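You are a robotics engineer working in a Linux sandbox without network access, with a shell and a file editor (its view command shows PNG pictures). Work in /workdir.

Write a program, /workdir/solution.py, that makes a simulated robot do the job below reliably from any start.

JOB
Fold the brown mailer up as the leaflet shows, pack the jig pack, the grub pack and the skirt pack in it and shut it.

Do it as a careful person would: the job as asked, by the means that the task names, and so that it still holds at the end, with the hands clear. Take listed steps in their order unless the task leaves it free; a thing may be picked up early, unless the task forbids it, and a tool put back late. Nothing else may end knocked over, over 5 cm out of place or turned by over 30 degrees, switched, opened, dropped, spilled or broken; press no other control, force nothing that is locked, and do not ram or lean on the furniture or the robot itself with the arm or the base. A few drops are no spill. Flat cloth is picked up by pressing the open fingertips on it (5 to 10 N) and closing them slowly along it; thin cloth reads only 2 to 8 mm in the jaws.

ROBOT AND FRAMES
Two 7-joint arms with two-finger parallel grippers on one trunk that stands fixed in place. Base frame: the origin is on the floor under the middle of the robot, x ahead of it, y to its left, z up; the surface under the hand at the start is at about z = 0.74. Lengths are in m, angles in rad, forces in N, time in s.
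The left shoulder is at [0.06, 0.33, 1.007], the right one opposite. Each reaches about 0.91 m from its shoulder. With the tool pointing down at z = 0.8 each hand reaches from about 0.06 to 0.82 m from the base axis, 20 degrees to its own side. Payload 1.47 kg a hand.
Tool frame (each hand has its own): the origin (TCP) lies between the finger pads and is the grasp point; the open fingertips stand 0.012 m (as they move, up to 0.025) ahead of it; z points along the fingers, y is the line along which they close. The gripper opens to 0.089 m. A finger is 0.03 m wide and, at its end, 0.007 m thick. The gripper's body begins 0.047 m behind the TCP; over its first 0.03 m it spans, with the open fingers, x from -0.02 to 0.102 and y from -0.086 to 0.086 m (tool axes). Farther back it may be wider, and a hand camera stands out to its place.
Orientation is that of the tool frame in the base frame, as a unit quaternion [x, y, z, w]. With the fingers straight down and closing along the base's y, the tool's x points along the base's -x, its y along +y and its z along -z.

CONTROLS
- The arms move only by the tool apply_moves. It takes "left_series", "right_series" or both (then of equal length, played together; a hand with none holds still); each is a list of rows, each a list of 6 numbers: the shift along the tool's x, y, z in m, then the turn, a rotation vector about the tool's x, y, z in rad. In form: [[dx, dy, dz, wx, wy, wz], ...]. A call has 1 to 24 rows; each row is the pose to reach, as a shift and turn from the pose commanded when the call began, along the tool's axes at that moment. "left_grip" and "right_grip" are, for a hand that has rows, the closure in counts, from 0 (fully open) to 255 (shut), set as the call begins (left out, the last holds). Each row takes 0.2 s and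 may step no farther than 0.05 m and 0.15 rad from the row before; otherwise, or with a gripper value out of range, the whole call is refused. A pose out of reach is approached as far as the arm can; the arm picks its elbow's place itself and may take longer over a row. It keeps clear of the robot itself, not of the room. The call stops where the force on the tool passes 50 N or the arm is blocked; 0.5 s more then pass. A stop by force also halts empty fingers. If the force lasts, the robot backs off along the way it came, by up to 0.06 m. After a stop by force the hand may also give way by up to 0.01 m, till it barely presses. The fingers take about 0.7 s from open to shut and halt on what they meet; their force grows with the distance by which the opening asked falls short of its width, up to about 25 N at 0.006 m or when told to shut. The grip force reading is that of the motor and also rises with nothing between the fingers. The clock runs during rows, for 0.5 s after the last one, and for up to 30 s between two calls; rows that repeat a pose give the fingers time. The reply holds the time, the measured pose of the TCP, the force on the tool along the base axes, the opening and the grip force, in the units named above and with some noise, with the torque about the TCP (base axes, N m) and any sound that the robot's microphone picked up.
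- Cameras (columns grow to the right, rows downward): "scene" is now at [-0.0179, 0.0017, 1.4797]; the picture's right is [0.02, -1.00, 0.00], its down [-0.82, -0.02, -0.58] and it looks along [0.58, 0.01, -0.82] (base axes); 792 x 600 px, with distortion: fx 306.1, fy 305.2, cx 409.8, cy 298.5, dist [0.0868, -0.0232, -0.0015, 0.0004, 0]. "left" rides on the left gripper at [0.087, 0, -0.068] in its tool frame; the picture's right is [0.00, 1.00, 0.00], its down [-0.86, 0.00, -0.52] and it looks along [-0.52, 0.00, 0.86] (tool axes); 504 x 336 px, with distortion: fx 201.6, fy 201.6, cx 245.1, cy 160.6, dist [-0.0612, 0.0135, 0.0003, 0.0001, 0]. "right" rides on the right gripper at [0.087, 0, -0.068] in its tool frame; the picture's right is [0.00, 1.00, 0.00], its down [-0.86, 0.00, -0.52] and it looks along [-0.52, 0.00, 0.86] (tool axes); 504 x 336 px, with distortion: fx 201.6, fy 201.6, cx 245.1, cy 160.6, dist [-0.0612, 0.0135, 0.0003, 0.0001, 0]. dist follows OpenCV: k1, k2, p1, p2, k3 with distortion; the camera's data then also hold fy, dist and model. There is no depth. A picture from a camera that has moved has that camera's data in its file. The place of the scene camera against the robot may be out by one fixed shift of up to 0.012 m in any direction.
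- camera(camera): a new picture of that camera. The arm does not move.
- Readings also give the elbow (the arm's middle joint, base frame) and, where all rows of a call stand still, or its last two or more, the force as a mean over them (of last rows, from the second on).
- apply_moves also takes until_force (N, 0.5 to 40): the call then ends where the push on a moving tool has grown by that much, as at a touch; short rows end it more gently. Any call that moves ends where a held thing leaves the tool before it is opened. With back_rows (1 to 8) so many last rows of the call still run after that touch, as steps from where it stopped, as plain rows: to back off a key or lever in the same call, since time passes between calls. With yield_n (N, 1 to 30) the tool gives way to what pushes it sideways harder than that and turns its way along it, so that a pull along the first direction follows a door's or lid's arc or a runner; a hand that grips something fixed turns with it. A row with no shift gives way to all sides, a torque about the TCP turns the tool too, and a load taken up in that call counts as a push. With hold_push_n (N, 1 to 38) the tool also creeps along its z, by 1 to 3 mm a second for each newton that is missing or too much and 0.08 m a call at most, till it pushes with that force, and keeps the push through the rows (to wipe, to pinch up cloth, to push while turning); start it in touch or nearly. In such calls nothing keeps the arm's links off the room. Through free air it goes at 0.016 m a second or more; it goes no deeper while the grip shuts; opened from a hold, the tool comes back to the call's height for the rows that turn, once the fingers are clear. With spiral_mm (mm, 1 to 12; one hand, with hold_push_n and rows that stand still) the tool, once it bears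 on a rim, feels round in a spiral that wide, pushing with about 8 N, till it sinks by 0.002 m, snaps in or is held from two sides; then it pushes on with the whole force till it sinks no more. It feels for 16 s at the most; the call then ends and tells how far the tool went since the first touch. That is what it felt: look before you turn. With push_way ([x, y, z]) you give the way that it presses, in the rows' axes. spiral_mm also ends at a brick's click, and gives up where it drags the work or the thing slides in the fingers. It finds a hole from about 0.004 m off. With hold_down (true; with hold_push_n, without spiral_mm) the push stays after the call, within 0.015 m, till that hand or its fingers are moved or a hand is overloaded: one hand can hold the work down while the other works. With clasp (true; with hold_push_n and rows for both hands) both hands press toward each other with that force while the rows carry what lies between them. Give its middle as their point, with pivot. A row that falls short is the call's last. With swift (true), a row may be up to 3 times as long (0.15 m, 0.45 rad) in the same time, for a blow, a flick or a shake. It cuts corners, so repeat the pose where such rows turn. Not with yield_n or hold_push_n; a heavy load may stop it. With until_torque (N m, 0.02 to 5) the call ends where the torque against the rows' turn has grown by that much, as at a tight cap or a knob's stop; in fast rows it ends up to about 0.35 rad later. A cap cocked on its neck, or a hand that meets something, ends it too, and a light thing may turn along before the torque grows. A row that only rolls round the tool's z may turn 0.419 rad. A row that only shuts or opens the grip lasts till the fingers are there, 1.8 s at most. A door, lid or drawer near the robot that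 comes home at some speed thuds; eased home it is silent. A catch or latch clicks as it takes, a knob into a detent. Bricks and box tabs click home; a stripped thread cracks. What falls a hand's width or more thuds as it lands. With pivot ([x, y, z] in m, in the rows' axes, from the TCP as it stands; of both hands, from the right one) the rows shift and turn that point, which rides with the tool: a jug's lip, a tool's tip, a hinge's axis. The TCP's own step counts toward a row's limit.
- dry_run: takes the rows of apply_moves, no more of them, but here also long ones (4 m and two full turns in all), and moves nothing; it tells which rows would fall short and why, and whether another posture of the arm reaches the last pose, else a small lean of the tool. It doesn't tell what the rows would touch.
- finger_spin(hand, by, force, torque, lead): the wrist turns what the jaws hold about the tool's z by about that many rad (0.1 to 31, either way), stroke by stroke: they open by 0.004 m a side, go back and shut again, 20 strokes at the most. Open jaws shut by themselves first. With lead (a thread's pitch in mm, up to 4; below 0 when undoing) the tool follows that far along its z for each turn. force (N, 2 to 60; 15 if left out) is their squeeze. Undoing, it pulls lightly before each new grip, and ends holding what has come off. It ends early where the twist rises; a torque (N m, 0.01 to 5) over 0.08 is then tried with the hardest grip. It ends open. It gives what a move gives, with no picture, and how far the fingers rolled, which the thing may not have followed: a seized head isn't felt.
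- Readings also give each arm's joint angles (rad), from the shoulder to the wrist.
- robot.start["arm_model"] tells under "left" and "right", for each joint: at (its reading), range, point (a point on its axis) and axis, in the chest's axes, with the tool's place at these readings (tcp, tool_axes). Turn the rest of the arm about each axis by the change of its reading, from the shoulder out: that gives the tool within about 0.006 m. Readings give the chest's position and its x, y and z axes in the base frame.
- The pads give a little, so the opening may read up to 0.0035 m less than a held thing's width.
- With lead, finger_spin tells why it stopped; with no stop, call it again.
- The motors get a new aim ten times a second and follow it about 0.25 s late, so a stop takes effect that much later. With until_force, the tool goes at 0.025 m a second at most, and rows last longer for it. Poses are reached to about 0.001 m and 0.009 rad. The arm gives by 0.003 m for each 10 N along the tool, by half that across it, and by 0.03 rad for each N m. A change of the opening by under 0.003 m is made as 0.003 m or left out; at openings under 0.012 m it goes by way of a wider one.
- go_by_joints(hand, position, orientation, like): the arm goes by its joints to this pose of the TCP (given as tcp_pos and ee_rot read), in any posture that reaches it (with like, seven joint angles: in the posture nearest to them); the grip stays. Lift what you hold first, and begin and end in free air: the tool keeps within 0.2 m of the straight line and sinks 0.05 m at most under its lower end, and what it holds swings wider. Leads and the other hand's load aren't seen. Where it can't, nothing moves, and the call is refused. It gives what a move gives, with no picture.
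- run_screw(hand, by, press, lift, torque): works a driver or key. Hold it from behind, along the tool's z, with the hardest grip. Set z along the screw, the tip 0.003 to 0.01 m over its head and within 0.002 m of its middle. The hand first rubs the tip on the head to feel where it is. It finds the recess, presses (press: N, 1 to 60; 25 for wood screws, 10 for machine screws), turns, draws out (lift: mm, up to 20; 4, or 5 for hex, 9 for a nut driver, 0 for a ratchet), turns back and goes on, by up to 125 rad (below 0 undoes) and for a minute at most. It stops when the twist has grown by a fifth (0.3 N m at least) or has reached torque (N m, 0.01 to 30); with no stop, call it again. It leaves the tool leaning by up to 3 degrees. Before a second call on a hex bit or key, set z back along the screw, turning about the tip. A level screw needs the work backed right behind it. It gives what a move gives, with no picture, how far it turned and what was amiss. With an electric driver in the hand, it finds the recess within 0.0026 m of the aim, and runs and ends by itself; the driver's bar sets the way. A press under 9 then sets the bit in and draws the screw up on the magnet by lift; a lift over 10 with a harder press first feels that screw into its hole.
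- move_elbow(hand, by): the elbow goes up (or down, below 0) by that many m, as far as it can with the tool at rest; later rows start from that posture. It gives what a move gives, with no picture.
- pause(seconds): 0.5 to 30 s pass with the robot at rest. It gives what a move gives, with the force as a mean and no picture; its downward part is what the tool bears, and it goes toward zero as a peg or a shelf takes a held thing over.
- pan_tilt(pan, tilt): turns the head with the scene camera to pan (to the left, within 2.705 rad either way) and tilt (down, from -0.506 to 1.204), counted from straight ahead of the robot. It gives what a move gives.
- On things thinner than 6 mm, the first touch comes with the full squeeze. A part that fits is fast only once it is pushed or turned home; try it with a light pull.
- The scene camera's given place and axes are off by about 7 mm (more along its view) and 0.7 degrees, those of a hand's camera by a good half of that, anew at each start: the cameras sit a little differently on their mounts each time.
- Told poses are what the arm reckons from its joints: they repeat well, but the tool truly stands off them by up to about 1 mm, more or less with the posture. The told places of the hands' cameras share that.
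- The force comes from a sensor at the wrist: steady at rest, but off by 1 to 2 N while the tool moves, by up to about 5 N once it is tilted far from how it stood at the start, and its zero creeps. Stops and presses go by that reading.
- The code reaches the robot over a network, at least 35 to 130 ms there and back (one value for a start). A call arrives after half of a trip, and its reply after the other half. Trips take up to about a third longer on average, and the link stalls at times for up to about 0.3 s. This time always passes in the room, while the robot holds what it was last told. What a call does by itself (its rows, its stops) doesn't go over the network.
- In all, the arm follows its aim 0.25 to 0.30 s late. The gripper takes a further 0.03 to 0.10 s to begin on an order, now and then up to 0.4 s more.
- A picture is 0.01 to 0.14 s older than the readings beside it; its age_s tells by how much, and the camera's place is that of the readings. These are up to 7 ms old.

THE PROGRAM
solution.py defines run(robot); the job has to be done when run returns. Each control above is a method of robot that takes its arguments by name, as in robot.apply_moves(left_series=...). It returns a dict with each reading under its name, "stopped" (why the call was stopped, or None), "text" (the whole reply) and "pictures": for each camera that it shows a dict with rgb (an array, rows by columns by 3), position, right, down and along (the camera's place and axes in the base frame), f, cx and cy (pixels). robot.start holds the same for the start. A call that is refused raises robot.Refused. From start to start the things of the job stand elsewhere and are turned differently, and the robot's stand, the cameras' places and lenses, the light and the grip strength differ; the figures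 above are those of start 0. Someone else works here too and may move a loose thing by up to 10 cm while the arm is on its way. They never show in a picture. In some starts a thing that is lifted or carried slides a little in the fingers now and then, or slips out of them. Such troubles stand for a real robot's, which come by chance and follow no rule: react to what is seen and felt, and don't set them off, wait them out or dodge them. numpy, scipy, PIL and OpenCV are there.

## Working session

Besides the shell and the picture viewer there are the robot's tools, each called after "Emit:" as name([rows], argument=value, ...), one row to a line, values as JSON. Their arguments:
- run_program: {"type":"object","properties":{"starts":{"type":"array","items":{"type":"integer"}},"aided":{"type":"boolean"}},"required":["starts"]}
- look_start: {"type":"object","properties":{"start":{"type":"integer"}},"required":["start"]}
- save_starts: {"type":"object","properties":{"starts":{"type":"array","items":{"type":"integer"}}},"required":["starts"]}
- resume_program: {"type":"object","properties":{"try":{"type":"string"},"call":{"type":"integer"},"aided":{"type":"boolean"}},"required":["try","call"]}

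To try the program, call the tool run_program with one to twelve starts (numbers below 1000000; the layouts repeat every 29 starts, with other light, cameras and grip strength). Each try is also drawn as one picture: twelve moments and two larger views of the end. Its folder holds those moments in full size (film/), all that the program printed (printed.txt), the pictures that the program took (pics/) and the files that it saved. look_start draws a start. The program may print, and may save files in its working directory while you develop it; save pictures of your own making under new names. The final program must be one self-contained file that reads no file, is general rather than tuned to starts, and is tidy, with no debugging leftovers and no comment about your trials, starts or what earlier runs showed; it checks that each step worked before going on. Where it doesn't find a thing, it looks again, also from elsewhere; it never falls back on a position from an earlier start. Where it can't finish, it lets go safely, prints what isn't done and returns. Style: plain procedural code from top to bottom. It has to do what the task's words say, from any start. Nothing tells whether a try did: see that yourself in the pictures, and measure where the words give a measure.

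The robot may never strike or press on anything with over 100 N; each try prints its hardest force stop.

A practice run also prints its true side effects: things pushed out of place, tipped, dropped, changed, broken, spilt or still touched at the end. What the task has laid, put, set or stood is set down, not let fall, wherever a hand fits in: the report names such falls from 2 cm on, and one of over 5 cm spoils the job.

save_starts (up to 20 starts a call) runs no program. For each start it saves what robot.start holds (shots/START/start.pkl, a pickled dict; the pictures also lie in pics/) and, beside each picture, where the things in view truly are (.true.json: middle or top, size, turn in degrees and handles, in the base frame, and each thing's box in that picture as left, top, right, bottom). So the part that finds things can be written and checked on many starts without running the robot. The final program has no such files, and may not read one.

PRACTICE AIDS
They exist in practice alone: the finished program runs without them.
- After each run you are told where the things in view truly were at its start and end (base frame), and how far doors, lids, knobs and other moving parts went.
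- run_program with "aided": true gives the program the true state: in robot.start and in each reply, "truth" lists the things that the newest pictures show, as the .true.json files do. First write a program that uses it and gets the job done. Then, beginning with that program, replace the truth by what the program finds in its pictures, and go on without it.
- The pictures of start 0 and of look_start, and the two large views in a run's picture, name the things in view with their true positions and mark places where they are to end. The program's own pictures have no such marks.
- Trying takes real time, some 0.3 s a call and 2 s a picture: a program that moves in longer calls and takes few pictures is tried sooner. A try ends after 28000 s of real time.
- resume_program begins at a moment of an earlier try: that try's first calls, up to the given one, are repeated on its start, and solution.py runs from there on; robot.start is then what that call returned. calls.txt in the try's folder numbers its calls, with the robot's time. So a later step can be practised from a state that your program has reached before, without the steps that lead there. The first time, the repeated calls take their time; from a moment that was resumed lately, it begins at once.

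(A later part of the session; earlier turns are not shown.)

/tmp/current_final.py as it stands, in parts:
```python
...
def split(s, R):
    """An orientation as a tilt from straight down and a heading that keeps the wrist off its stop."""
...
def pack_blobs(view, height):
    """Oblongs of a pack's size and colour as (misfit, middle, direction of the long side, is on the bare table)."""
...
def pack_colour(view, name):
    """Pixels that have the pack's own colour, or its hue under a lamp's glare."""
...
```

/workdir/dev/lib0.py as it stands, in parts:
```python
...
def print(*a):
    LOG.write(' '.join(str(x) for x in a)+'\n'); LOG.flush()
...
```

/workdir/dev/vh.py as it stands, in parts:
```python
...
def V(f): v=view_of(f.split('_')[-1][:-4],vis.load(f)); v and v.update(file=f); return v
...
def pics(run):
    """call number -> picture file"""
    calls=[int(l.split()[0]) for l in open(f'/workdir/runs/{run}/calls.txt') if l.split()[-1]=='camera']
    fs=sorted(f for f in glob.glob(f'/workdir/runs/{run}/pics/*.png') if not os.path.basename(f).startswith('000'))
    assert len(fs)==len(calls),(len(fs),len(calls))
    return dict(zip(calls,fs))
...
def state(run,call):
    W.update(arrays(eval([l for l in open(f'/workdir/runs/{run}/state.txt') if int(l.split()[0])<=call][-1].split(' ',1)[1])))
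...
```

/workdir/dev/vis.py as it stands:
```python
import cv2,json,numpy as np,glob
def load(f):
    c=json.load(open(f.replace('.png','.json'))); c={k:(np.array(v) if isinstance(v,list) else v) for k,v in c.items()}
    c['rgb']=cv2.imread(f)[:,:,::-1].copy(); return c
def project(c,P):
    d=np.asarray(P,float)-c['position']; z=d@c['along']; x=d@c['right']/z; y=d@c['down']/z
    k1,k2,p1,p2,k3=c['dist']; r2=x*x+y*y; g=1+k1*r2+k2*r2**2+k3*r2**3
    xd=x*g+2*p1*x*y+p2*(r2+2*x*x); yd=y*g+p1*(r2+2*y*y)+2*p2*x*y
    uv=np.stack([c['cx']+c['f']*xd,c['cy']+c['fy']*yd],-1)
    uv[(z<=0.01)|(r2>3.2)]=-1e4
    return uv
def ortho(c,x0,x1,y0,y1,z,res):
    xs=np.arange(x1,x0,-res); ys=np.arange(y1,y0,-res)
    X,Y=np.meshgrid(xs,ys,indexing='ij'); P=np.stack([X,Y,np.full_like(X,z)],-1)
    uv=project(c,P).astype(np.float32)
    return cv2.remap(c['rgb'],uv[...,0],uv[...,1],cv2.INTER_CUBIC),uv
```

```bash
cd /workdir/dev; sed -n 380,625p stages.py
```

```text
    move(s, shifted(raising(8), way(s, (0, 0.03, 0.06))), shifted(raising(8), way(s, (0, 0.03, 0))), raising(8), raising(14), rest=2)
    note('under', force(s))
    move(-s, level, step=0.005, rest=2)
    note('level', force(s), force(-s))
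    move(s, *[raising(a) for a in np.linspace(14, 90, 11)], rest=2)
    note('wall up', force(s))
    move(s, *[raising(a) for a in (80, 70, 60, 50)], shifted(raising(50), way(s, (0, 0.02, 0.04))))
    note('wall free', force(s))


def hold_lid(s):
    """Take the lid by its top corner and hold the back wall upright with it, so that the back ear lies low."""
    def corner(angle, back=0.0):
        z = np.array([0, -cos(30), -sin(30)])
        upright = at(s, np.array([0.0665, 0.062, 0.189]) - back * z, z, UP)
        return tipped(s, upright, BACK_HINGE, (0, -s, 0), angle - 90)

    angle = W['folds']['back']
    move(s, shifted(W['aim'][s], way(s, (0, 0.08, 0.04))), corner(angle, 0.12), width=0.088)
    check_unmoved()
    move(s, corner(angle), rest=1)
    zero = force(s)
    move(s, corner(angle), width=0, rest=4)
    note('lid gripped', force(s) - zero, opening(s))
    check_grip(s)
    move(s, *[corner(a) for a in np.linspace(angle, 91, 5)], step=0.01, rest=2)
    note('lid upright', force(s) - zero)
    bear_down([s], 2.5, {s: zero})
    W['folds']['back'] = 90
    look()


def release_lid(s):
    shift(s, 0.001 * UP)
    shift(s, 0, width=0.05, rest=2)
    shift(s, -0.1 * W['aim'][s][1][:, 2])


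def astride(s, h):
    """Fingers on either side of the rolled side wall, tilted so that the camera clears the lid."""
    return at(s, (-0.003, 0.1045, h), (sin(26), 0, -cos(26)), (1, 0, 0))


def inner(s, v, h, lean, width=0.07):
    return pad(s, v, h, lean, 26 + lean / 8, width, -1)


def roll_over(s):
    """Stand the side wall up and bend its upper part inward."""
    def raising(a):
        return inner(s, 0.108 + 0.12 * cos(a) + 0.012 * sin(a), 0.12 * sin(a) - 0.012 * cos(a), np.interp(a, [40, 90], [55, 45]))

    def rolling(top, lean, r=0.035):
        a = top + np.interp(top, [0, 20], [0, 15])
        v = 0.108 - 0.007 * sin(top) - r * sin(a) + 0.0015 * cos(a) + 0.004 * max(0, cos(a))
        return inner(s, v, 0.0745 + 0.007 * cos(top) + r * cos(a) + 0.005 * sin(a), lean)

    low = min(36, W['folds'][HAND[s] + ' wall'] - 2)
    swing(s, shifted(raising(low), way(s, (0, 0.035, 0.16))))
    move(s, shifted(raising(low), way(s, (0, 0.035, 0))), *[raising(a) for a in np.linspace(low, 90, 7)], rest=2, width=0.07)
    nn(s, 'wall up')
    move(s, rolling(0, 45), rolling(20, 58), rolling(40, 50), rolling(56, 42), rolling(75, 30), rolling(90, 22), step=0.008, rest=2)
    nn(s, 'over')


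def stand_again(s):
    """Stand a side wall up whose upper part is already bent inward."""
    def outer(v, h, lean=40, width=0.088):
        return pad(s, v, h, lean, 26 + lean / 8, width, 1)

    move(s, outer(0.2, 0.12), width=0.088)
    move(s, outer(0.2, 0.04), outer(0.14, 0.04), outer(0.111, 0.052), step=0.015, rest=2)
    nn(s, 'wall up again')
    move(s, outer(0.111, 0.052, 28, 0.058), width=0.058, rest=2)


def roll_down(s):
    """Bend the inner wall down between the fingers till it lies against the outer one."""
    for a, lean, r in ((30, 12, 0.036), (45, 4, 0.038), (60, 0, 0.042), (68, 0, 0.054)):
        v, h = 0.101 - (r + 0.007) * cos(a) - 0.0015 * sin(a), 0.0745 - r * sin(a) + 0.005 * cos(a)
        w = (0.1105 - v) / cos(lean) + 0.002
        move(s, inner(s, v, h, lean, w), width=w, step=0.006, rest=2)
        nn(s, 'down', a)
    for w, h in ((0.027, 0.027), (0.019, 0.03)):
        move(s, inner(s, 0.112 - w, h, 0, w), width=w, rest=2)
        nn(s, 'in', w)
    for h in (0.033, 0.037, 0.027, 0.037, 0.027, 0.037):
        move(s, astride(s, h), width=0, step=0.002, rest=3)
        nn(s, 'squeeze')
        if opening(s) < 0.012:
            break
    if not 0.006 < opening(s) < 0.014:
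        raise Setback('the inner wall has not gone down')
    move(s, astride(s, 0.028), step=0.004)


def press_home(s):
    """Press the doubled wall down; True once its two tabs have clicked into the floor."""
    move(s, W['aim'][s], width=0.0105, rest=3)
    nn(s, 'closed')
    zero = force(s)
    for h in (0.018, 0.014, 0.010):
        if W['heard'].count('click') < 2 and (force(s) - zero)[2] < 14 or h == 0.018:
            move(s, astride(s, h), step=0.004, rest=2)
            nn(s, 'press')
    move(s, astride(s, 0.025), step=0.004, rest=2)
    return W['heard'].count('click') > 1


def rock(s):
    """Work a jammed inner wall loose under a light push, and take a new grip on it."""
    move(s, astride(s, 0.028), width=0, rest=3)
    for lean in (0, 2, 4, 0, -2, -4, 0):
        move(s, tipped(s, astride(s, 0.018), (0, 0.1045, 0.075), (s, 0, 0), lean), step=0.004, rest=2)
        nn(s, 'rock', lean)
    move(s, astride(s, 0.028), step=0.004, rest=2)
    move(s, astride(s, 0.028), width=0.03, rest=2)
    move(s, astride(s, 0.021), step=0.004, rest=2)
    move(s, astride(s, 0.021), width=0, rest=3)


def side_wall(s):
    """Roll one side wall over its ears and press its tabs into the floor."""
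    side, first = HAND[s], 'back' not in W['fixed']
    bent = W['folds'][side + ' wall'] > 30 and W['folds'][side + ' top'] + W['folds'][side + ' inner'] > 60
    carry_to(-s, work_place(0.23, 28) if first else np.array([max(0.46, W['edge'] + 0.104), 0.15, 0]))
    if W['folds'][side + ' wall'] < 32:
        side_up(s)
        move(s, shifted(W['aim'][s], 0.1 * UP), lookout(s), width=0.088)
        swing(s, lookout(s))
        look({side + ' wall': 39})
        if W['folds'][side + ' wall'] < 30:
            raise Setback('the side wall has not come up')
    if first:
        release_front(-s)
        hold_lid(-s)
    W['heard'] = ''
    if bent:
        stand_again(s)
    else:
        roll_over(s)
    roll_down(s)
    for _ in range(3):
        if press_home(s):
            break
        rock(s)
    move(s, astride(s, 0.025), width=0.03, rest=2)
    nn(s, 'opened')
    move(s, shifted(astride(s, 0.13), way(s, (-0.04, 0, 0))))
    if first:
        release_lid(-s)
    else:
        release_front(-s)


# Shutting the lid

def on_lid(lid):
    """Axes of the lid when shut by this angle: away from its inner face, sideways, along it."""
    return turn((0, -1, 0), lid) @ np.diag([-1.0, 1, 1])


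def fold_wings(peak=96):
    """Pinch both wings of the lid and bend them inward."""
    def pinch(s, w, back=0.0):
        out = np.array([-sin(w), cos(w), 0])
        z = -sin(30) * out - cos(30) * UP
        return at(s, LID_HINGE + (0, 0.097, 0.089) + 0.037 * out - back * z, z, -out)

    move_both(both(lambda s: [pinch(s, 0, 0.14)]), widths={1: 0.06, -1: 0.06})
    check_unmoved()
    move_both(both(lambda s: [pinch(s, 0, 0.04), pinch(s, 0)]), rest=1)
    move_both(both(lambda s: [pinch(s, 0)]), rest=4, widths={1: 0, -1: 0})
    note('wings gripped', opening(1), opening(-1), force(1), force(-1))
    move_both(both(lambda s: [pinch(s, w) for w in np.linspace(0, peak, 15)]), rest=5)
    note('wings in', force(1), force(-1))
    move_both(both(lambda s: [pinch(s, w) for w in np.linspace(peak, 52, 7)]))
    move_both(both(lambda s: [pinch(s, 52)]), rest=2, widths={1: 0.03, -1: 0.03})
    move_both(both(lambda s: [pinch(s, 52, 0.05), (shifted(pinch(s, 52, 0.05), 0.04 * UP)[0], frame(DOWN, pinch(s, 52)[1][:, 0]))]))
    note('wings')


def fold_flap(s=1, peak=122):
    """Pinch the tuck flap and bend it toward the inside of the lid."""
    def pinch(a, back=0.0, sink=0.0):
        along = on_lid(a)[:, 2]
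        z = -sin(38) * along - (0, cos(38), 0)
        return at(s, LID_HINGE + (0, 0.066, 0.130 - sink) + 0.04 * along - back * z, z, -along)

    move(s, pinch(0, 0.08), width=0.07)
    check_unmoved()
    move(s, pinch(0), rest=1)
    move(s, pinch(0), width=0, rest=4)
    note('flap gripped', opening(s), force(s))
    move(s, *[pinch(a, 0, 0.005) for a in np.linspace(0, peak, 15)], rest=5)
    note('flap in', force(s))
    move(s, *[pinch(a, 0, 0.002) for a in np.linspace(peak, 65, 7)], pinch(60))
    move(s, pinch(60), width=0.03, rest=2)
    move(s, pinch(60, 0.08), shifted(pinch(60, 0.1), 0.05 * UP))
    note('flap')


def squeeze_flap(s=1):
    """Roll the flap down with one finger and squeeze it to the lid with the other behind that."""
    def front(a, width, r=0.045):
        inward, _, along = on_lid(a).T
        return at(s, LID_HINGE + (0, 0, 0.130) + r * along - 0.0015 * inward, DOWN, (0, -1, 0), width, (-1, 0, 0))

    move(s, shifted(front(50, 0.06), 0.06 * UP), width=0.06)
    check_unmoved()
    move(s, *[front(a, 0.06) for a in range(50, 131, 10)], step=0.01, rest=2)
    note('flap down', force(s))
    for a in (145, 160, 172):
        width = 0.045 * sin(a) + 0.004
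        move(s, front(a, width), width=width, step=0.005, rest=2)
        note('flap squeezed', a, force(s), opening(s))
    move(s, front(180, 0.003, 0.04), width=0.003, rest=12)
    note('flap flat', force(s), opening(s))
    move(s, front(140, 0.04, 0.04), width=0.04, step=0.01, rest=2)
    move(s, front(110, 0.06), front(90, 0.06), shifted(front(90, 0.06), 0.05 * UP), width=0.06, step=0.015)
    note('flap free')


def wings_in(goal=58):
    """Clasp the lid by its wings and lower it till they are between the side walls."""
    def finger(s, lid, gap=0.0, sink=0.0):
        out, side, along = on_lid(lid).T
        z = -cos(25) * side - sin(25) * along
        return at(s, LID_HINGE + (0.092 - sink) * along + 0.007 * out + (0.1015 + gap) * side, z, -out)

    move_both(both(lambda s: [shifted(finger(s, 0, 0.09), 0.05 * UP), finger(s, 0, 0.05)]), widths={1: 0, -1: 0}, rest=2)
    check_unmoved()
    zero = both(force)
    gap = -0.003
    move_both(both(lambda s: [finger(s, 0, gap)]), step=0.008, rest=2)
    for _ in range(5):
        push = np.mean([(force(s) - zero[s]) @ way(s, (0, 1, 0)) for s in zero])
        note('clasp', gap, force(1) - zero[1], force(-1) - zero[-1])
        if push > 10:
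            break
        gap -= 0.00025 * (13 - push)
        move_both(both(lambda s: [finger(s, 0, gap)]), rest=2)
    for lids in ((0, 5, 10, 15, 20), (26, 32, 38), np.linspace(44, goal, 4)):
        move_both(both(lambda s: [finger(s, lid, gap, 0.003) for lid in lids]), step=0.008, rest=2)
        note('lid', lids[-1], force(1) - zero[1], force(-1) - zero[-1])
    move_both(both(lambda s: [finger(s, goal - 8, gap)] + [finger(s, goal - 16, apart) for apart in (gap, 0.01, 0.06)]), step=0.01)
```

```bash
cd /workdir/runs; for s in 59 61; do echo == $s; awk '/fold the left side wall/{f=1} f' 064_start$s/log.txt | grep -v sink | cut -c1-260 | head -70; done
```

```text
== 59
479.7 #307 DONE fold the left side wall 
487.1 #310 pack seen [ 0.393  -0.3225  0.76  ] 135.0 elbowR[-0.04 -0.29  1.28]
496.4 #316 pack gripped 0.0458 [ 0.17 -0.28 -0.29] jig(0.394,-0.323,0.76,-45,0)
498.2 #317 INJECT ('tilt',) jig(0.394,-0.324,0.9,-45,0)
506.2 #322 TROUBLE no pack is between the fingers jig(0.352,-0.36,0.755,-42,19)
522.0 #332 fit 646 571 0.002 elbowR[ 0.12 -0.3   1.3 ]
522.0 #332 seen [-0.5, 1.4, -0.1]  
522.0 #332 NOT DONE pack the jig pack 
529.2 #335 pack seen [ 0.3534 -0.359   0.76  ] 138.2 elbowR[-0.08 -0.28  1.26]
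538.2 #341 pack gripped 0.0409 [ 0.07 -0.11  0.77] jig(0.352,-0.361,0.755,-41,19)
541.5 #343 draw clear [ 0.03 -0.01  0.  ] jig(0.352,-0.361,0.755,-42,19)
545.0 #349 unmoved [0. 0. 0.] 
560.9 #361 drag from [-0.4 -1.1  1.8] jig(0.351,-0.361,0.754,-41,17)
578.6 #375 drag to [-1.8 -0.8  5.7] jig(0.342,-0.361,0.748,-42,0) gru(0.451,-0.258,0.76,-42,0) ski(0.505,-0.199,0.76,-39,0) ord(0.451,-0.258,0.746,-42,0) elbowR[ 0.06 -0.31  1.3 ]
581.5 #377 TROUBLE the fingers did not get round the jig pack elbowR[-0.08 -0.29  1.26]
595.6 #387 fit 647 558 0.003 elbowR[ 0.12 -0.3   1.3 ]
595.6 #387 seen [-0.5, 1.4, -0.1]  
595.6 #387 NOT DONE pack the jig pack 
602.7 #390 pack seen [ 0.3378 -0.3557  0.76  ] 138.8 elbowR[-0.11 -0.33  1.25]
   ELBOW #391 [-0.1069, -0.3371, 1.2529]
611.2 #396 pack gripped 0.0395 [ 0.16 -0.23 -0.07] 
614.3 #398 draw clear [0. 0. 0.] 
   ELBOW #399 [-0.122, -0.3411, 1.243]
617.8 #404 unmoved [0. 0. 0.] 
639.7 #421 drag from [-0.4 -0.9  4.2] 
645.9 #426 drag to [0.5 0.1 2.2] jig(0.318,-0.389,0.751,-42,9)
648.8 #428 TROUBLE the fingers did not get round the jig pack jig(0.319,-0.389,0.748,-41,0) elbowR[-0.16 -0.33  1.2 ]
662.8 #438 fit 649 550 0.002 elbowR[ 0.12 -0.3   1.3 ]
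662.8 #438 seen [-0.6, 1.4, -0.1]  
662.8 #438 NOT DONE pack the jig pack 
670.1 #441 pack seen [ 0.3177 -0.3884  0.748 ] 139.1 elbowR[-0.13 -0.31  1.24]
679.2 #447 pack gripped 0.0458 [ 0.17 -0.44 -0.48] 
685.5 #450 pack over 0.0458 [ 0.3 -1.  -1.8] jig(-0.02,0.027,0.153,0,16) elbowR[ 0.23 -0.27  1.24]
686.6 #454 unmoved [0. 0. 0.] 
695.1 #459 pack down 0.0458 [ 0.2 -0.4 -1.6] 
702.7 #464 packs {'jig': ([0.01, 0.059, 0.011], 179), 'grub': None, 'skirt': ([0.049, -0.351, 0.02], 141)} jig(0.009,0.059,0.011,-1,0)
715.9 #473 fit 647 559 0.002 
715.9 #473 seen [-0.6, 1.4, -0.1]  
715.9 #473 DONE pack the jig pack 
   ELBOW #474 [0.038, -0.34, 1.304]
   ELBOW #475 [0.038, -0.34, 1.304]
722.7 #476 pack seen [ 0.4525 -0.2584  0.76  ] 138.1 elbowR[ 0.04 -0.34  1.3 ]
   ELBOW #477 [0.0401, -0.339, 1.304]
731.4 #482 pack gripped 0.0458 [ 0.07 -0.53 -0.25] gru(0.452,-0.258,0.76,-42,0)
   ELBOW #483 [0.04, -0.3391, 1.3041]
733.2 #483 INJECT ('in', -0.01, 0.04, -10, 0.12) gru(0.452,-0.258,0.9,-42,0)
   NOTE #486 heard : thud
746.6 #490 TROUBLE no pack is between the fingers gru(-0.011,0.042,0.027,-11,0)
761.1 #500 fit 645 556 0.03 
761.1 #500 seen [-0.6, 1.3, -0.1]  
761.1 #500 NOT DONE pack the grub pack 
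769.6 #504 packs {'jig': None, 'grub': None, 'skirt': ([0.048, -0.35, 0.02], 140)} elbowR[ 0.17 -0.3   1.28]
772.1 #507 packs {'jig': None, 'grub': ([-0.008, 0.052, 0.011], 170), 'skirt': ([0.048, -0.35, 0.02], 140)} 
781.3 #515 unmoved [0. 0. 0.] 
789.2 #520 drag from [0.7 0.6 1.5] 
822.1 #545 drag to [-0.3  0.9  1.7] bro(0.46,0.143,0.741,0,0) gru(-0.01,0.021,0.021,-2,27)
836.0 #555 fit 648 567 0.025 
836.0 #555 seen [-0.8, 1.9, 0.1]  
844.5 #559 packs {'jig': ([0.011, 0.06, 0.011], 179), 'grub': ([-0.005, 0.022, 0.011], 0), 'skirt': ([0.046, -0.346, 0.02], 141)} 
852.8 #567 unmoved [0. 0. 0.] 
863.2 #574 drag from [ 1.1 -0.5  2.3] 
891.3 #596 drag to [-0.4  1.7  2.9] bro(0.462,0.135,0.741,1,0)
906.8 #606 fit 634 548 0.027 
906.8 #606 seen [-0.4, 1.4, -0.1]  
915.2 #610 packs {'jig': ([0.011, 0.06, 0.011], 0), 'grub': ([-0.006, 0.022, 0.011], 0), 'skirt': ([0.039, -0.338, 0.02], 141)} 
923.5 #618 unmoved [0. 0. 0.] 
933.9 #625 drag from [ 1.5 -0.7  1.9] 
960.8 #646 drag to [-0.2  0.4  1.8] bro(0.464,0.129,0.741,2,0)
974.7 #656 fit 636 553 0.028 
974.7 #656 seen [-1.1, 1.9, -0.8]  
== 61
515.5 #336 DONE fold the left side wall 
520.3 #339 pack seen [ 0.6336 -0.3258  0.76  ] 13.2 elbowR[ 0.25 -0.33  1.24]
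529.2 #345 pack gripped 0.0461 [ 0.18  0.2  -0.29] jig(0.634,-0.326,0.76,13,0)
531.0 #346 INJECT ('in', -0.03, 0.03, -10, 0.14) jig(0.634,-0.326,0.899,13,0)
543.2 #353 TROUBLE no pack is between the fingers jig(-0.029,0.019,0.044,-5,50) elbowR[ 0.08 -0.29  1.3 ]
557.5 #363 fit 671 603 0.002 
557.5 #363 seen [-1.3, 0.5, -0.1]  
557.5 #363 NOT DONE pack the jig pack 
576.3 #379 packs {'jig': ([-0.031, 0.026, 0.011], 180), 'grub': None, 'skirt': None} 
584.7 #387 unmoved [0. 0. 0.] bro(0.459,0.149,0.741,0,0) jig(-0.015,0.019,0.011,0,0) lid=0 elbowR[ 0.27 -0.23  1.2 ]
602.0 #400 drag from [-0.5 -0.4  4.1] 
609.0 #405 drag to [-1.9 -1.2  5.3] bro(0.476,0.163,0.741,0,0)
623.0 #415 fit 632 565 0.003 elbowR[ 0.12 -0.3   1.3 ]
623.0 #415 seen [-1.6, 1.6, -0.6]  
631.2 #419 packs {'jig': None, 'grub': None, 'skirt': None} 
633.7 #422 packs {'jig': ([-0.015, 0.022, 0.011], 180), 'grub': None, 'skirt': None} 
641.8 #430 unmoved [0. 0. 0.] 
660.6 #445 drag from [-0.4 -0.5  2.2] 
666.6 #450 drag to [-0.9 -0.9  2.9] bro(0.48,0.169,0.741,-1,0) elbowR[ 0.26 -0.17  1.17]
680.3 #460 fit 624 565 0.003 elbowR[ 0.12 -0.3   1.3 ]
680.3 #460 seen [-1.6, 1.7, 0.1]  
688.3 #464 packs {'jig': None, 'grub': None, 'skirt': ([0.109, -0.345, 0.02], 23)} 
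690.8 #467 packs {'jig': ([-0.014, 0.023, 0.011], 0), 'grub': None, 'skirt': ([0.109, -0.345, 0.02], 23)} 
699.7 #475 unmoved [0. 0. 0.] 
717.0 #488 drag from [-0.   0.8  2.6] elbowR[ 0.25 -0.18  1.18]
723.0 #493 drag to [-1.2 -1.7  5.4] bro(0.489,0.183,0.741,-1,0)
736.4 #503 fit 611 550 0.003 elbowR[ 0.12 -0.3   1.3 ]
736.4 #503 seen [-1.5, 1.4, 0.1]  
744.5 #507 packs {'jig': None, 'grub': None, 'skirt': None} 
746.9 #510 packs {'jig': ([-0.014, 0.022, 0.011], 179), 'grub': None, 'skirt': None} 
759.0 #519 fit 613 553 0.002 
759.0 #519 seen [-1.5, 1.3, 0.1]  
759.0 #519 DONE pack the jig pack 
763.4 #522 pack seen [ 0.6101 -0.2491  0.76  ] 16.7 
772.3 #528 pack gripped 0.0461 [0.   0.48 0.23] gru(0.612,-0.249,0.76,17,0)
778.8 #531 pack over 0.0461 [ 0.3 -0.1  0.1] gru(-0.024,-0.025,0.154,0,16) elbowR[ 0.21 -0.13  1.17]
779.9 #535 unmoved [0. 0. 0.] 
786.7 #540 pack down 0.0461 [ 0.26  0.41 -0.83] 
794.2 #545 packs {'jig': None, 'grub': None, 'skirt': None} gru(0.005,-0.057,0.011,0,0)
796.8 #548 packs {'jig': ([-0.015, 0.022, 0.011], 0), 'grub': None, 'skirt': None} elbowR[ 0.13 -0.28  1.29]
799.9 #551 packs {'jig': ([-0.015, 0.022, 0.011], 0), 'grub': ([0.007, -0.059, 0.011], 179), 'skirt': None} elbowR[ 0.2  -0.15  1.2 ]
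807.6 #559 unmoved [0. 0. 0.] 
825.2 #573 drag from [-0.   0.6  2.1] 
831.2 #578 drag to [-0.8 -1.7  5.2] bro(0.497,0.193,0.741,-1,0)
845.1 #588 fit 594 551 0.021 elbowR[ 0.12 -0.3   1.3 ]
845.1 #588 seen [-1.4, 1.4, -0.3]  
853.2 #592 packs {'jig': None, 'grub': None, 'skirt': None} 
855.7 #595 packs {'jig': ([-0.015, 0.024, 0.011], 180), 'grub': None, 'skirt': None} 
858.8 #598 packs {'jig': ([-0.015, 0.024, 0.011], 180), 'grub': ([0.007, -0.059, 0.011], 179), 'skirt': ([0.099, -0.365, 0.02], 19)} elbowR[ 0.21 -0.14  1.18]
866.8 #606 unmoved [0. 0. 0.] 
884.5 #620 drag from [ 0.  -0.4  3.2] 
890.5 #625 drag to [-0.8 -1.4  3.3] bro(0.505,0.205,0.741,-2,0)
905.8 #635 fit 600 551 0.02 elbowR[ 0.12 -0.3   1.3 ]
905.8 #635 seen [-1.5, 0.7, 0.1]  
914.7 #639 packs {'jig': None, 'grub': None, 'skirt': None} 
917.2 #642 packs {'jig': ([-0.014, 0.023, 0.011], 179), 'grub': None, 'skirt': None} 
921.1 #645 packs {'jig': ([-0.014, 0.023, 0.011], 179), 'grub': ([0.007, -0.059, 0.011], 178), 'skirt': ([0.097, -0.376, 0.02], 20)} elbowR[ 0.22 -0.12  1.15]
930.4 #653 unmoved [0. 0. 0.] 
948.8 #667 drag from [-0.2  0.4  2.3] 
955.3 #672 drag to [-1.6 -1.7  5.1] bro(0.516,0.221,0.741,-3,0)
969.4 #682 fit 602 557 0.019 elbowR[ 0.12 -0.3   1.3 ]
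969.4 #682 seen [-1.5, 0.4, 0.5]  
977.6 #686 packs {'jig': None, 'grub': None, 'skirt': None} 
980.1 #689 packs {'jig': ([-0.015, 0.023, 0.011], 178), 'grub': None, 'skirt': None} 
   NOTE #690 right hand out of reach, approached as far as the arm can : row 5 (row 5: the arm is stretched; short by 0.005 m and 0.017 rad)
982.5 #690 TROUBLE right hand out of reach, approached as far as the arm can: row 5 (row 5: the arm is stretched; short by 0.005 m and 0.017 rad) elbowR[ 0.23 -0.11  1.11]
   NOTE #692 right hand out of reach, approached as far as the arm can : row 1 (row 1: the arm is stretched; short by 0.009 m and 0.0 rad)
   NOTE #693 right hand out of reach, approached as far as the arm can : row 1 (row 1: the arm is stretched; short by 0.018 m and 0.0 rad)
   NOTE #695 right hand out of reach, approached as far as the arm can : row 1 (row 1: the arm is stretched; short by 0.014 m and 0.0 rad)
   NOTE #696 right hand out of reach, approached as far as the arm can : row 1 (row 1: the arm is stretched; short by 0.008 m and 0.0 rad)
```

```bash
cd /workdir/runs; for s in 54 64 37 68; do echo == $s; grep -o "\(jig\|gru\|ski\)(-\?0\.0[0-9]*,-\?0\.[0-9]*,0\.0[0-9]*,[^)]*)" 064_start$s/log.txt | awk -F'(' '{a[$1]=$0} END{for(k in a) print a[k]}'; grep "lid felt\|tucked" 064_start$s/log.txt | cut -c1-150 | head -5; done
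python - <<'E'
import glob,re,numpy as np
rows=[]
for f in sorted(glob.glob('/workdir/runs/0[45]*/log.txt')+glob.glob('/workdir/runs/06[0-3]*/log.txt')):
    t=open(f).read()
    if 'INJECT' in t: continue
    last={}
    for m in re.finditer(r"'(jig|grub|skirt)': \(\[([-\d.]+), ([-\d.]+), 0.011\], (-?\d+)\)",t):
        last[m.group(1)]=(float(m.group(2)),float(m.group(3)),(int(m.group(4))+90)%180-90)
    for k,v in last.items(): rows.append((f.split('/')[-2],k,*v))
for k in('jig','grub','skirt'):
    a=np.array([r[2:] for r in rows if r[1]==k]); print(k,len(a),a.min(0),np.median(a,0),a.max(0))
    print([r for r in rows if r[1]==k and (abs(r[2]-np.median(a,0)[0])>0.006 or abs(r[3]-np.median(a,0)[1])>0.006)])
E
```

```text
== 54
gru(-0.007,-0.055,0.027,0,0)
ski(0.01,0.004,0.024,-2,16)
jig(-0.011,-0.022,0.011,-42,0)
1096.2 #778 tucked [-2.  -2.9 10. ] lid=84 TF=99
1098.2 #779 tucked lid=72 TF=103
1123.1 #797 lid felt 14.05 RIW=96
1154.1 #818 lid felt 14.39 
1184.1 #839 lid felt 14.35 LIW=94
== 64
gru(-0.015,-0.056,0.011,0,0)
ski(0.002,0.002,0.011,0,0)
jig(0.003,0.06,0.011,0,0)
1178.4 #779 tucked [-1.8 -2.4  9.4] lid=84 TF=99
1180.4 #780 tucked lid=74 TF=102
1208.0 #798 lid felt 13.86 bro(0.495,0.175,0.741,2,0) LIW=95
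1240.1 #819 lid felt 14.25 
1272.6 #840 lid felt 13.87 
== 37
gru(0.005,-0.057,0.011,0,0)
ski(-0.002,0.001,0.011,0,0)
jig(0.009,0.057,0.011,0,0)
928.5 #601 tucked [-2.4 -0.7  1.4] lid=87 TF=100
930.7 #602 tucked lid=77
961.8 #624 lid felt 0.23 
== 68
gru(0.004,-0.058,0.011,0,0)
ski(-0.007,0.023,0.024,-50,165)
jig(0.008,0.059,0.011,-1,0)
1020.5 #695 tucked [1.2 0.4 1.8] lid=87 TF=99
1023.5 #696 tucked lid=75 TF=102
1053.5 #718 lid felt 0.17 
jig 32 [ 0.006  0.057 -1.   ] [0.01 0.06 0.  ] [0.014 0.063 2.   ]
[]
grub 32 [ 0.005 -0.061  0.   ] [ 0.008 -0.059  0.   ] [ 0.012 -0.056  2.   ]
[]
skirt 31 [ 0.004 -0.001 -1.   ] [0.008 0.001 0.   ] [0.011 0.004 0.   ]
[]
```

```bash
cd /workdir/runs; grep -l "no pack is between" 0[45]*/log.txt 06[0-3]*/log.txt | while read f; do grep -q INJECT $f || { echo == $f; grep -B3 -A0 "no pack is between" $f | cut -c1-200; }; done
```

```text
== 056_start10/log.txt
468.7 #298 pack seen [ 0.5461 -0.1885  0.76  ] 97.6 
472.5 #300 pack gripped 0.046 [-0.14 -0.63  0.39] jig(0.546,-0.187,0.76,97,0)
478.9 #304 pack over 0.0396 [-0.3  0.1  0.1] jig(0.548,-0.18,0.76,103,0)
478.9 #304 TROUBLE no pack is between the fingers 
== 056_start14/log.txt
597.5 #391 pack gripped 0.0452 [-0.64  0.19 -0.37] ski(0.665,-0.248,0.76,-77,0)
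   NOTE #392 heard : thud
605.0 #395 pack over 0.04 [-0.7  0.4 -0.6] ski(0.664,-0.249,0.76,-78,0)
605.0 #395 TROUBLE no pack is between the fingers 
== 056_start19/log.txt
551.4 #360 pack seen [ 0.5581 -0.1716  0.76  ] 10.0 
555.1 #362 pack gripped 0.0432 [-1.2  0.2 10.5] ski(0.564,-0.173,0.76,10,0)
563.4 #366 pack over 0.0395 [-0.7  0.4  0.4] ski(0.561,-0.176,0.76,11,0)
563.4 #366 TROUBLE no pack is between the fingers 
== 056_start4/log.txt
523.8 #320 pack gripped 0.0459 [-0.28  0.07  0.46] jig(0.586,-0.204,0.76,172,0)
   NOTE #321 heard : thud
531.2 #324 pack over 0.0394 [-0.3  0.4  0.6] jig(0.586,-0.201,0.76,172,0)
531.2 #324 TROUBLE no pack is between the fingers 
== 058_start9/log.txt
538.7 #360 pack seen [ 0.6905 -0.2553  0.76  ] 8.1 
542.4 #362 pack gripped 0.0464 [-1.  -0.2  0.6] gru(0.693,-0.256,0.76,-173,0)
549.8 #366 pack over 0.0398 [-1.1  0.1  0.4] gru(0.716,-0.258,0.76,-154,0)
549.8 #366 TROUBLE no pack is between the fingers 
== 059_start31/log.txt
533.4 #351 DONE fold the left side wall 
539.6 #354 pack seen [ 0.6036 -0.3183  0.76  ] 93.2 
543.4 #356 pack gripped 0.046 [-0.2  0.5  2.1] jig(0.604,-0.318,0.76,93,0)
547.9 #359 TROUBLE no pack is between the fingers jig(0.597,-0.293,0.76,82,0)
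== 059_start40/log.txt
620.6 #406 pack seen [ 0.4748 -0.2613  0.76  ] 80.2 
624.4 #408 pack gripped 0.0456 [0.06 0.1  0.58] 
   NOTE #409 heard : thud
629.0 #411 TROUBLE no pack is between the fingers 
== 059_start9/log.txt
503.8 #335 pack gripped 0.046 [-0.82  0.2   0.17] jig(0.682,-0.176,0.76,-175,0) elbowR[ 0.32 -0.27  1.14]
   NOTE #338 heard : thud
511.5 #339 pack over 0.0398 [0.  0.1 0.1] jig(0.497,-0.063,0.748,-36,0)
511.5 #339 TROUBLE no pack is between the fingers grep: 06[0-3]*/log.txt: No such file or directory
```

```bash
cd /workdir/runs; for s in 41 62; do echo == $s; awk '/DONE fold the left side wall/{f=1} f' 064_start$s/log.txt | grep -v "fit \|seen \[.*\]  $\|unmoved\|ELBOW" | cut -c1-220 | head -62; done; ls /tmp/r.sh /tmp/t.py; cat /tmp/r.sh; cat /tmp/t.py
```

```text
== 41
488.4 #311 DONE fold the left side wall 
493.6 #314 pack seen [ 0.5221 -0.1961  0.76  ] 34.4 
498.0 #317 sink [-0.16 -0.32  0.25] 
499.4 #318 sink [-0.11  0.05  0.5 ] 
500.7 #319 sink [-0.06  0.16  0.59] 
502.3 #320 pack gripped 0.046 [ 0.4   0.72 -0.23] jig(0.523,-0.196,0.76,-145,0)
504.2 #321 INJECT ('top',) jig(0.523,-0.196,0.9,-145,0)
512.1 #326 TROUBLE no pack is between the fingers jig(0.555,-0.249,0.776,-132,0)
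526.7 #336 NOT DONE pack the jig pack 
532.1 #339 pack seen [ 0.5475 -0.2566  0.76  ] 47.5 
537.0 #342 sink [-0.26  0.02  0.04] 
538.4 #343 sink [-1.1 -0.1  3.3] 
539.7 #344 sink [-1.1 -2.9  8.1] 
539.7 #344 pack gripped 0.0675 [-0.5 -2.5  7.3] 
542.6 #346 draw clear [-0.31  0.13  0.  ] 
549.7 #354 drag from [-2.  -0.   4.7] jig(0.556,-0.249,0.776,-132,0) gru(0.573,-0.258,0.76,-142,0)
562.2 #364 drag to [ 0.18  0.52 -0.53] jig(0.536,-0.231,0.768,-142,21) gru(0.572,-0.261,0.76,-142,0)
565.1 #366 TROUBLE the fingers did not get round the jig pack 
575.0 #375 NOT DONE pack the jig pack 
580.3 #378 pack seen [ 0.5292 -0.2354  0.76  ] 37.3 
585.1 #381 sink [0.   0.04 0.44] 
586.6 #382 sink [-1.  -0.7  3.6] gru(0.573,-0.261,0.76,-142,0)
587.8 #383 sink [-1.3 -2.9  8.6] gru(0.573,-0.26,0.76,-142,0)
587.8 #383 pack gripped 0.0671 [-1.  -2.2  7.8] 
590.8 #385 draw clear [-0.22  0.22  0.  ] 
601.7 #396 drag from [0.8 0.7 2.3] 
624.2 #414 drag to [ 0.12  0.55 -0.54] jig(0.536,-0.23,0.768,-142,21)
627.1 #416 TROUBLE the fingers did not get round the jig pack 
636.8 #425 NOT DONE pack the jig pack 
642.1 #428 pack seen [ 0.5295 -0.2343  0.76  ] 37.9 
644.5 #431 pack seen [ 0.5292 -0.2332  0.76  ] 37.6 
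648.8 #434 sink [-0.1  -0.32  0.24] 
650.2 #435 sink [-1.  -0.4  2.5] jig(0.536,-0.23,0.768,-142,20)
651.5 #436 sink [-1.9 -3.4  8.4] 
651.5 #436 pack gripped 0.0679 [-1.7 -2.7  7.7] 
654.4 #438 draw clear [-0.23  0.25  0.  ] jig(0.535,-0.23,0.768,-142,21) gru(0.572,-0.26,0.76,-142,0)
666.5 #450 drag from [-1.1  0.3  2.1] jig(0.536,-0.23,0.768,-142,21) gru(0.573,-0.26,0.76,-142,0)
692.7 #471 drag to [ 0.2 -1.   2.2] jig(0.537,-0.232,0.76,-142,0) gru(0.573,-0.261,0.76,-142,0) ord(0.572,-0.258,0.746,-142,0)
695.8 #473 TROUBLE the fingers did not get round the jig pack 
704.9 #482 NOT DONE pack the jig pack 
real 1675 s
== 62
490.1 #325 DONE fold the left side wall 
497.8 #328 pack seen [ 0.5746 -0.2006  0.76  ] 174.3 
506.1 #331 sink [-0.1  -0.37  0.37] 
507.5 #332 sink [ 0.05 -0.13  0.24] 
508.8 #333 sink [-0.25 -0.2   0.37] 
510.6 #334 pack gripped 0.0459 [0.11 0.69 0.19] jig(0.587,-0.201,0.76,175,0)
518.5 #337 pack over 0.0459 [ 0.2  0.9 -0.9] jig(-0.035,0.025,0.154,1,16)
525.3 #344 sink [-0.09  0.02  0.05] jig(-0.005,0.05,0.042,1,16) elbowR[ 0.28 -0.23  1.18]
526.7 #345 sink [-0.01  0.11  0.05] jig(-0.005,0.053,0.029,1,16)
527.9 #346 sink [-0.04  0.19 -0.07] jig(-0.006,0.056,0.019,1,16)
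527.9 #346 pack down 0.0459 [ 0.3  1.  -0.9] 
535.4 #351 packs {'jig': None, 'grub': None, 'skirt': None} jig(-0.005,0.059,0.011,0,0) elbowR[ 0.16 -0.29  1.28]
537.9 #354 packs {'jig': ([-0.002, 0.062, 0.011], 0), 'grub': None, 'skirt': None} 
565.2 #376 drag from [0.6 2.1 2.3] 
571.3 #381 drag to [-1.6  0.7  5. ] bro(0.461,0.147,0.741,0,0)
593.5 #395 packs {'jig': None, 'grub': None, 'skirt': None} 
596.2 #398 packs {'jig': ([-0.002, 0.067, 0.011], 0), 'grub': None, 'skirt': None} 
623.2 #420 drag from [ 1.4 -0.1  3.4] 
629.3 #425 drag to [-1.5  1.9  4.8] bro(0.464,0.145,0.741,0,0)
651.6 #439 packs {'jig': ([-0.003, 0.059, 0.011], 0), 'grub': None, 'skirt': None} 
679.0 #462 drag from [1.3 1.9 2.3] 
685.0 #467 drag to [-1.5  0.6  3.7] bro(0.467,0.145,0.741,0,0)
708.1 #481 packs {'jig': None, 'grub': None, 'skirt': None} 
710.8 #484 packs {'jig': ([-0.002, 0.061, 0.011], 0), 'grub': None, 'skirt': None} 
725.1 #493 DONE pack the jig pack 
729.3 #496 pack seen [ 0.5772 -0.285   0.76  ] 174.6 
733.4 #499 sink [-0.1   0.12  0.29] 
734.9 #500 sink [-0.07  0.06  0.18] elbowR[ 0.25 -0.32  1.24]
736.1 #501 sink [-0.25 -0.13  0.37] 
737.9 #502 pack gripped 0.0459 [-0.01  0.7   0.27] gru(0.579,-0.285,0.76,175,0)
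739.7 #503 INJECT ('top',) gru(0.579,-0.285,0.899,175,0)
747.8 #508 TROUBLE no pack is between the fingers gru(0.564,-0.322,0.769,179,25) elbowR[ 0.09 -0.29  1.3 ]
762.2 #518 NOT DONE pack the grub pack 
766.5 #521 pack seen [ 0.5573 -0.3225  0.76  ] 179.0 
771.2 #524 sink [-0.03 -0.05  0.36] elbowR[ 0.23 -0.32  1.25]
772.6 #525 sink [-0.9  0.3  4. ] gru(0.564,-0.322,0.769,179,24) ski(0.574,-0.363,0.76,178,0)
773.9 #526 sink [-4.  -2.1 10.9] gru(0.565,-0.322,0.769,179,24)
773.9 #526 pack gripped 0.0676 [-3.9 -1.2 10.6] 
776.8 #528 draw clear [-0.06  0.43  0.  ] gru(0.564,-0.321,0.769,179,24) ski(0.573,-0.362,0.76,179,0)
784.7 #537 drag from [0.1 0.7 2.4] 
805.3 #554 drag to [-0.3  1.   0.1] gru(0.563,-0.321,0.768,179,23) ski(0.573,-0.363,0.76,179,0)
808.2 #556 TROUBLE the fingers did not get round the grub pack 
816.8 #565 NOT DONE pack the grub pack 
821.1 #568 pack seen [ 0.558 -0.321  0.76 ] 0.0 
825.2 #571 sink [-0.14 -0.02  0.39] 
826.7 #572 sink [-1.9 -0.   4.4] gru(0.564,-0.321,0.768,179,23) ski(0.574,-0.363,0.76,179,0)
827.9 #573 sink [-2.2 -2.1  9.9] gru(0.565,-0.32,0.768,179,23) ski(0.575,-0.363,0.76,178,0)
827.9 #573 pack gripped 0.0685 [-2.2 -1.4  9.8] 
830.7 #575 draw clear [-0.08  0.38  0.  ] ski(0.574,-0.362,0.76,179,0)
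840.1 #585 drag from [-1.3  0.8  4.2] 
861.7 #602 drag to [0.11 0.72 0.53] gru(0.565,-0.317,0.768,179,21) ski(0.574,-0.363,0.76,179,0)
864.5 #604 TROUBLE the fingers did not get round the grub pack 
873.5 #613 NOT DONE pack the grub pack 
880.8 #619 pack seen [ 0.561  -0.3165  0.76  ] 0.0 
887.1 #623 sink [-0.11 -0.17  0.32] 
888.5 #624 sink [-1.6 -0.3  5. ] 
889.7 #625 sink [-3.6 -2.3 10.6] ski(0.575,-0.363,0.76,179,0)
889.7 #625 pack gripped 0.0673 [-3.5 -1.4 10.3] 
892.5 #627 draw clear [-0.07  0.4   0.  ] gru(0.565,-0.316,0.768,179,21) ski(0.574,-0.362,0.76,179,0)
904.7 #639 drag from [-0.5  0.7  5. ] 
927.5 #657 drag to [0.2 0.5 1.1] gru(0.565,-0.312,0.767,179,18) ski(0.573,-0.364,0.76,179,0)
930.5 #659 TROUBLE the fingers did not get round the grub pack gru(0.565,-0.314,0.76,179,0)
/tmp/r.sh
/tmp/t.py
cd /workdir/dev; PYTHONPATH=$PYTHONPATH:. python "${1:-/tmp/t.py}" "${@:2}"
from h import *
import mujoco
from scipy.spatial.transform import Rotation as Rot
def put(r,n,p,yaw):
    a=r.m.joint(n).qposadr[0]; r.d.qpos[a:a+3]=p; r.d.qpos[a+3:a+7]=np.roll(Rot.from_euler('z',yaw,degrees=True).as_quat(),1); mujoco.mj_forward(r.m,r.d); r.wait(1)
def T(r,n): return [x for x in r.truth() if x['name'].startswith(n)][0]
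for case in sys.argv[1:]:
    name='grub' if case[0]=='g' else 'jig'
    r=start('0_pack_the_%s_pack'%name); print('=====',case)
    g=T(r,'grub'); c=np.array(g['centre']); y=g['yaw']; ac=np.array([-sin(y),cos(y),0]); al=np.array([cos(y),sin(y),0])
    if case=='adj': put(r,'jig',c-0.049*ac+0.01*al,y+2)
    if case=='top': put(r,'jig',c-0.015*ac+0.02*UP,y+20)
    if case=='edge': put(r,'jig',c+0.088*al-0.01*UP,y+90)
    if case=='tilt': put(r,'jig',c+0.068*al+0.004*UP,y+85)
    if case=='far': put(r,'jig',(0.8,-0.2,0.75),80)
    if case=='far2': put(r,'jig',(0.8,-0.2,0.75),10)
    if case=='front': put(r,'jig',spot(1,(-0.012,-0.03,0.02)),-35)
    if case=='side': put(r,'jig',spot(1,(0.0,-0.072,0.02)),0)
    if case=='cross': put(r,'jig',spot(1,(-0.04,-0.03,0.02)),88)
    if case=='back': put(r,'jig',spot(1,(0.04,-0.03,0.02)),92)
    if case=='gtop': put(r,'grub',spot(1,(0.0,0.04,0.04)),-20)
    if case=='gmid': put(r,'grub',spot(1,(0.0,-0.02,0.04)),-30)
    inspect()
    try: [persist('pack',lambda: put_pack(n),{},strict=True) for n in list(SLOTS)[list(SLOTS).index(name):None if case in('front','side','cross','back','gtop','gmid') else 1]]
    except Setback as e: print(e)
    print([(x['name'][:3],in_box(x['centre']).round(3).tolist(),x['yaw'],x['tilt']) for x in r.truth()[:5]])
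```

```bash
cd /workdir/runs/064_start62; grep -n "^32[5-9] \|^33[0-4] " calls.txt; ls pics | awk -F_ '$1>=320 && $1<=332'; cat /workdir/dev/vh.py; grep "jig(" log.txt | head -3 | cut -c1-330
```

```text
325:325 490.4 s camera
326:326 496.7 s go_by_joints
327:327 497.8 s pause
328:328 497.8 s camera
329:329 502.9 s apply_moves
330:330 504.7 s apply_moves
331:331 506.1 s apply_moves
332:332 507.5 s apply_moves
333:333 508.8 s apply_moves
334:334 510.6 s apply_moves
325_scene.json
325_scene.png
326_left.json
326_left.png
327_right.json
327_right.png
import sys,glob,json,time,os; sys.path.insert(0,'/workdir/dev')
import vis
for f in ('motion','vision'): exec(compile(open('/workdir/dev/%s.py'%f).read(),f,'exec'))
np.set_printoptions(precision=4,suppress=True,linewidth=220)
def reset(): W.update(table=0.74,tint={},mounts={n:np.zeros(6) for n in('scene','left','right')})
def V(f): v=view_of(f.split('_')[-1][:-4],vis.load(f)); v and v.update(file=f); return v
def truth0(n): return {x['name']:x for x in json.load(open(f'/workdir/shots/{n}/pics/000_scene.true.json'))['things']}
def draw(view,box,folds,scale=2,crop=True):
    im=cv2.resize(np.clip(255*(view['rgb'][:,:,::-1]/255)**0.7,0,255).astype(np.uint8),None,fx=scale,fy=scale,interpolation=cv2.INTER_CUBIC)
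    S=shape(box,folds); px,d=project(view,S[0])
    for p in px[d>0.02]: cv2.circle(im,tuple(((p+0.5)*scale).astype(int)),1,(255,255,0),-1)
    for p in find_edges(view,*S,3)[3]: cv2.circle(im,tuple(((p+0.5)*scale).astype(int)),1,(0,0,255),-1)
    if view['name']=='scene':
        c=np.clip(project(view,np.r_[box[:2],0.8])[0],(126,84),(792-126,600-84)); im=cv2.resize(im[int((c[1]-84)*scale):int((c[1]+84)*scale),int((c[0]-126)*scale):int((c[0]+126)*scale)],(round(504*scale),round(336*scale)))
    return im
def show(ims,cols=3):
    ims=ims+[ims[0]*0]*(-len(ims)%cols); cv2.imwrite('/tmp/s.png',np.vstack([np.hstack(ims[i:i+cols]) for i in range(0,len(ims),cols)]))
def pics(run):
    """call number -> picture file"""
    calls=[int(l.split()[0]) for l in open(f'/workdir/runs/{run}/calls.txt') if l.split()[-1]=='camera']
    fs=sorted(f for f in glob.glob(f'/workdir/runs/{run}/pics/*.png') if not os.path.basename(f).startswith('000'))
    assert len(fs)==len(calls),(len(fs),len(calls))
    return dict(zip(calls,fs))
def arrays(x):
    if isinstance(x,tuple) and len(x)==2 and isinstance(x[0],str) and x[0]=='ARR': return np.array(x[1])
    if isinstance(x,dict): return {k:arrays(v) for k,v in x.items()}
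    if isinstance(x,(list,tuple)): return type(x)(arrays(v) for v in x)
    return x
def state(run,call):
    W.update(arrays(eval([l for l in open(f'/workdir/runs/{run}/state.txt') if int(l.split()[0])<=call][-1].split(' ',1)[1])))
def calls_of(run,text): return [int(l.split('#')[1].split()[0]) for l in open(f'/workdir/runs/{run}/log.txt') if text in l]
def note(*a): pass
def seen(): pass
 17.2 #11 seen [-0.3, 0.4, -0.5]  bro(0.512,0.138,0.741,0,0) jig(0.586,-0.203,0.76,172,0) gru(0.58,-0.283,0.76,175,0) ski(0.573,-0.363,0.76,178,0) ord(0.58,-0.283,0.746,175,0) elbowL[0.08 0.34 1.3 ] elbowR[ 0.12 -0.3   1.3 ]
510.6 #334 pack gripped 0.0459 [0.11 0.69 0.19] jig(0.587,-0.201,0.76,175,0)
518.5 #337 pack over 0.0459 [ 0.2  0.9 -0.9] jig(-0.035,0.025,0.154,1,16)
```

```bash
cd /workdir/dev; ls ../runs/064_start62/pics/*.png | wc -l; grep -c camera ../runs/064_start62/calls.txt; cat > /tmp/a.py <<'E'
from vh import *
import glob,re
run='064_start62'
P=pics(run); state(run,328); print(P[328])
v=V(P[328]); v['pack']=pack_colour(v,'jig')
print(list(pack_blobs(v,0.02)))
im=np.clip(v['rgb'][:,:,::-1],0,255).astype(np.uint8); im2=im.copy(); im2[v['pack']]=(255,0,255)
cv2.imwrite('/tmp/s.png',np.hstack([im,im2]))
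E
/tmp/r.sh /tmp/a.py
```

```text
150
147
/workdir/runs/064_start62/pics/360_right.png
[(np.float64(0.021238416511825585), array([ 0.5746, -0.2006,  0.76  ]), np.float64(174.28938467216128), np.False_)]
```

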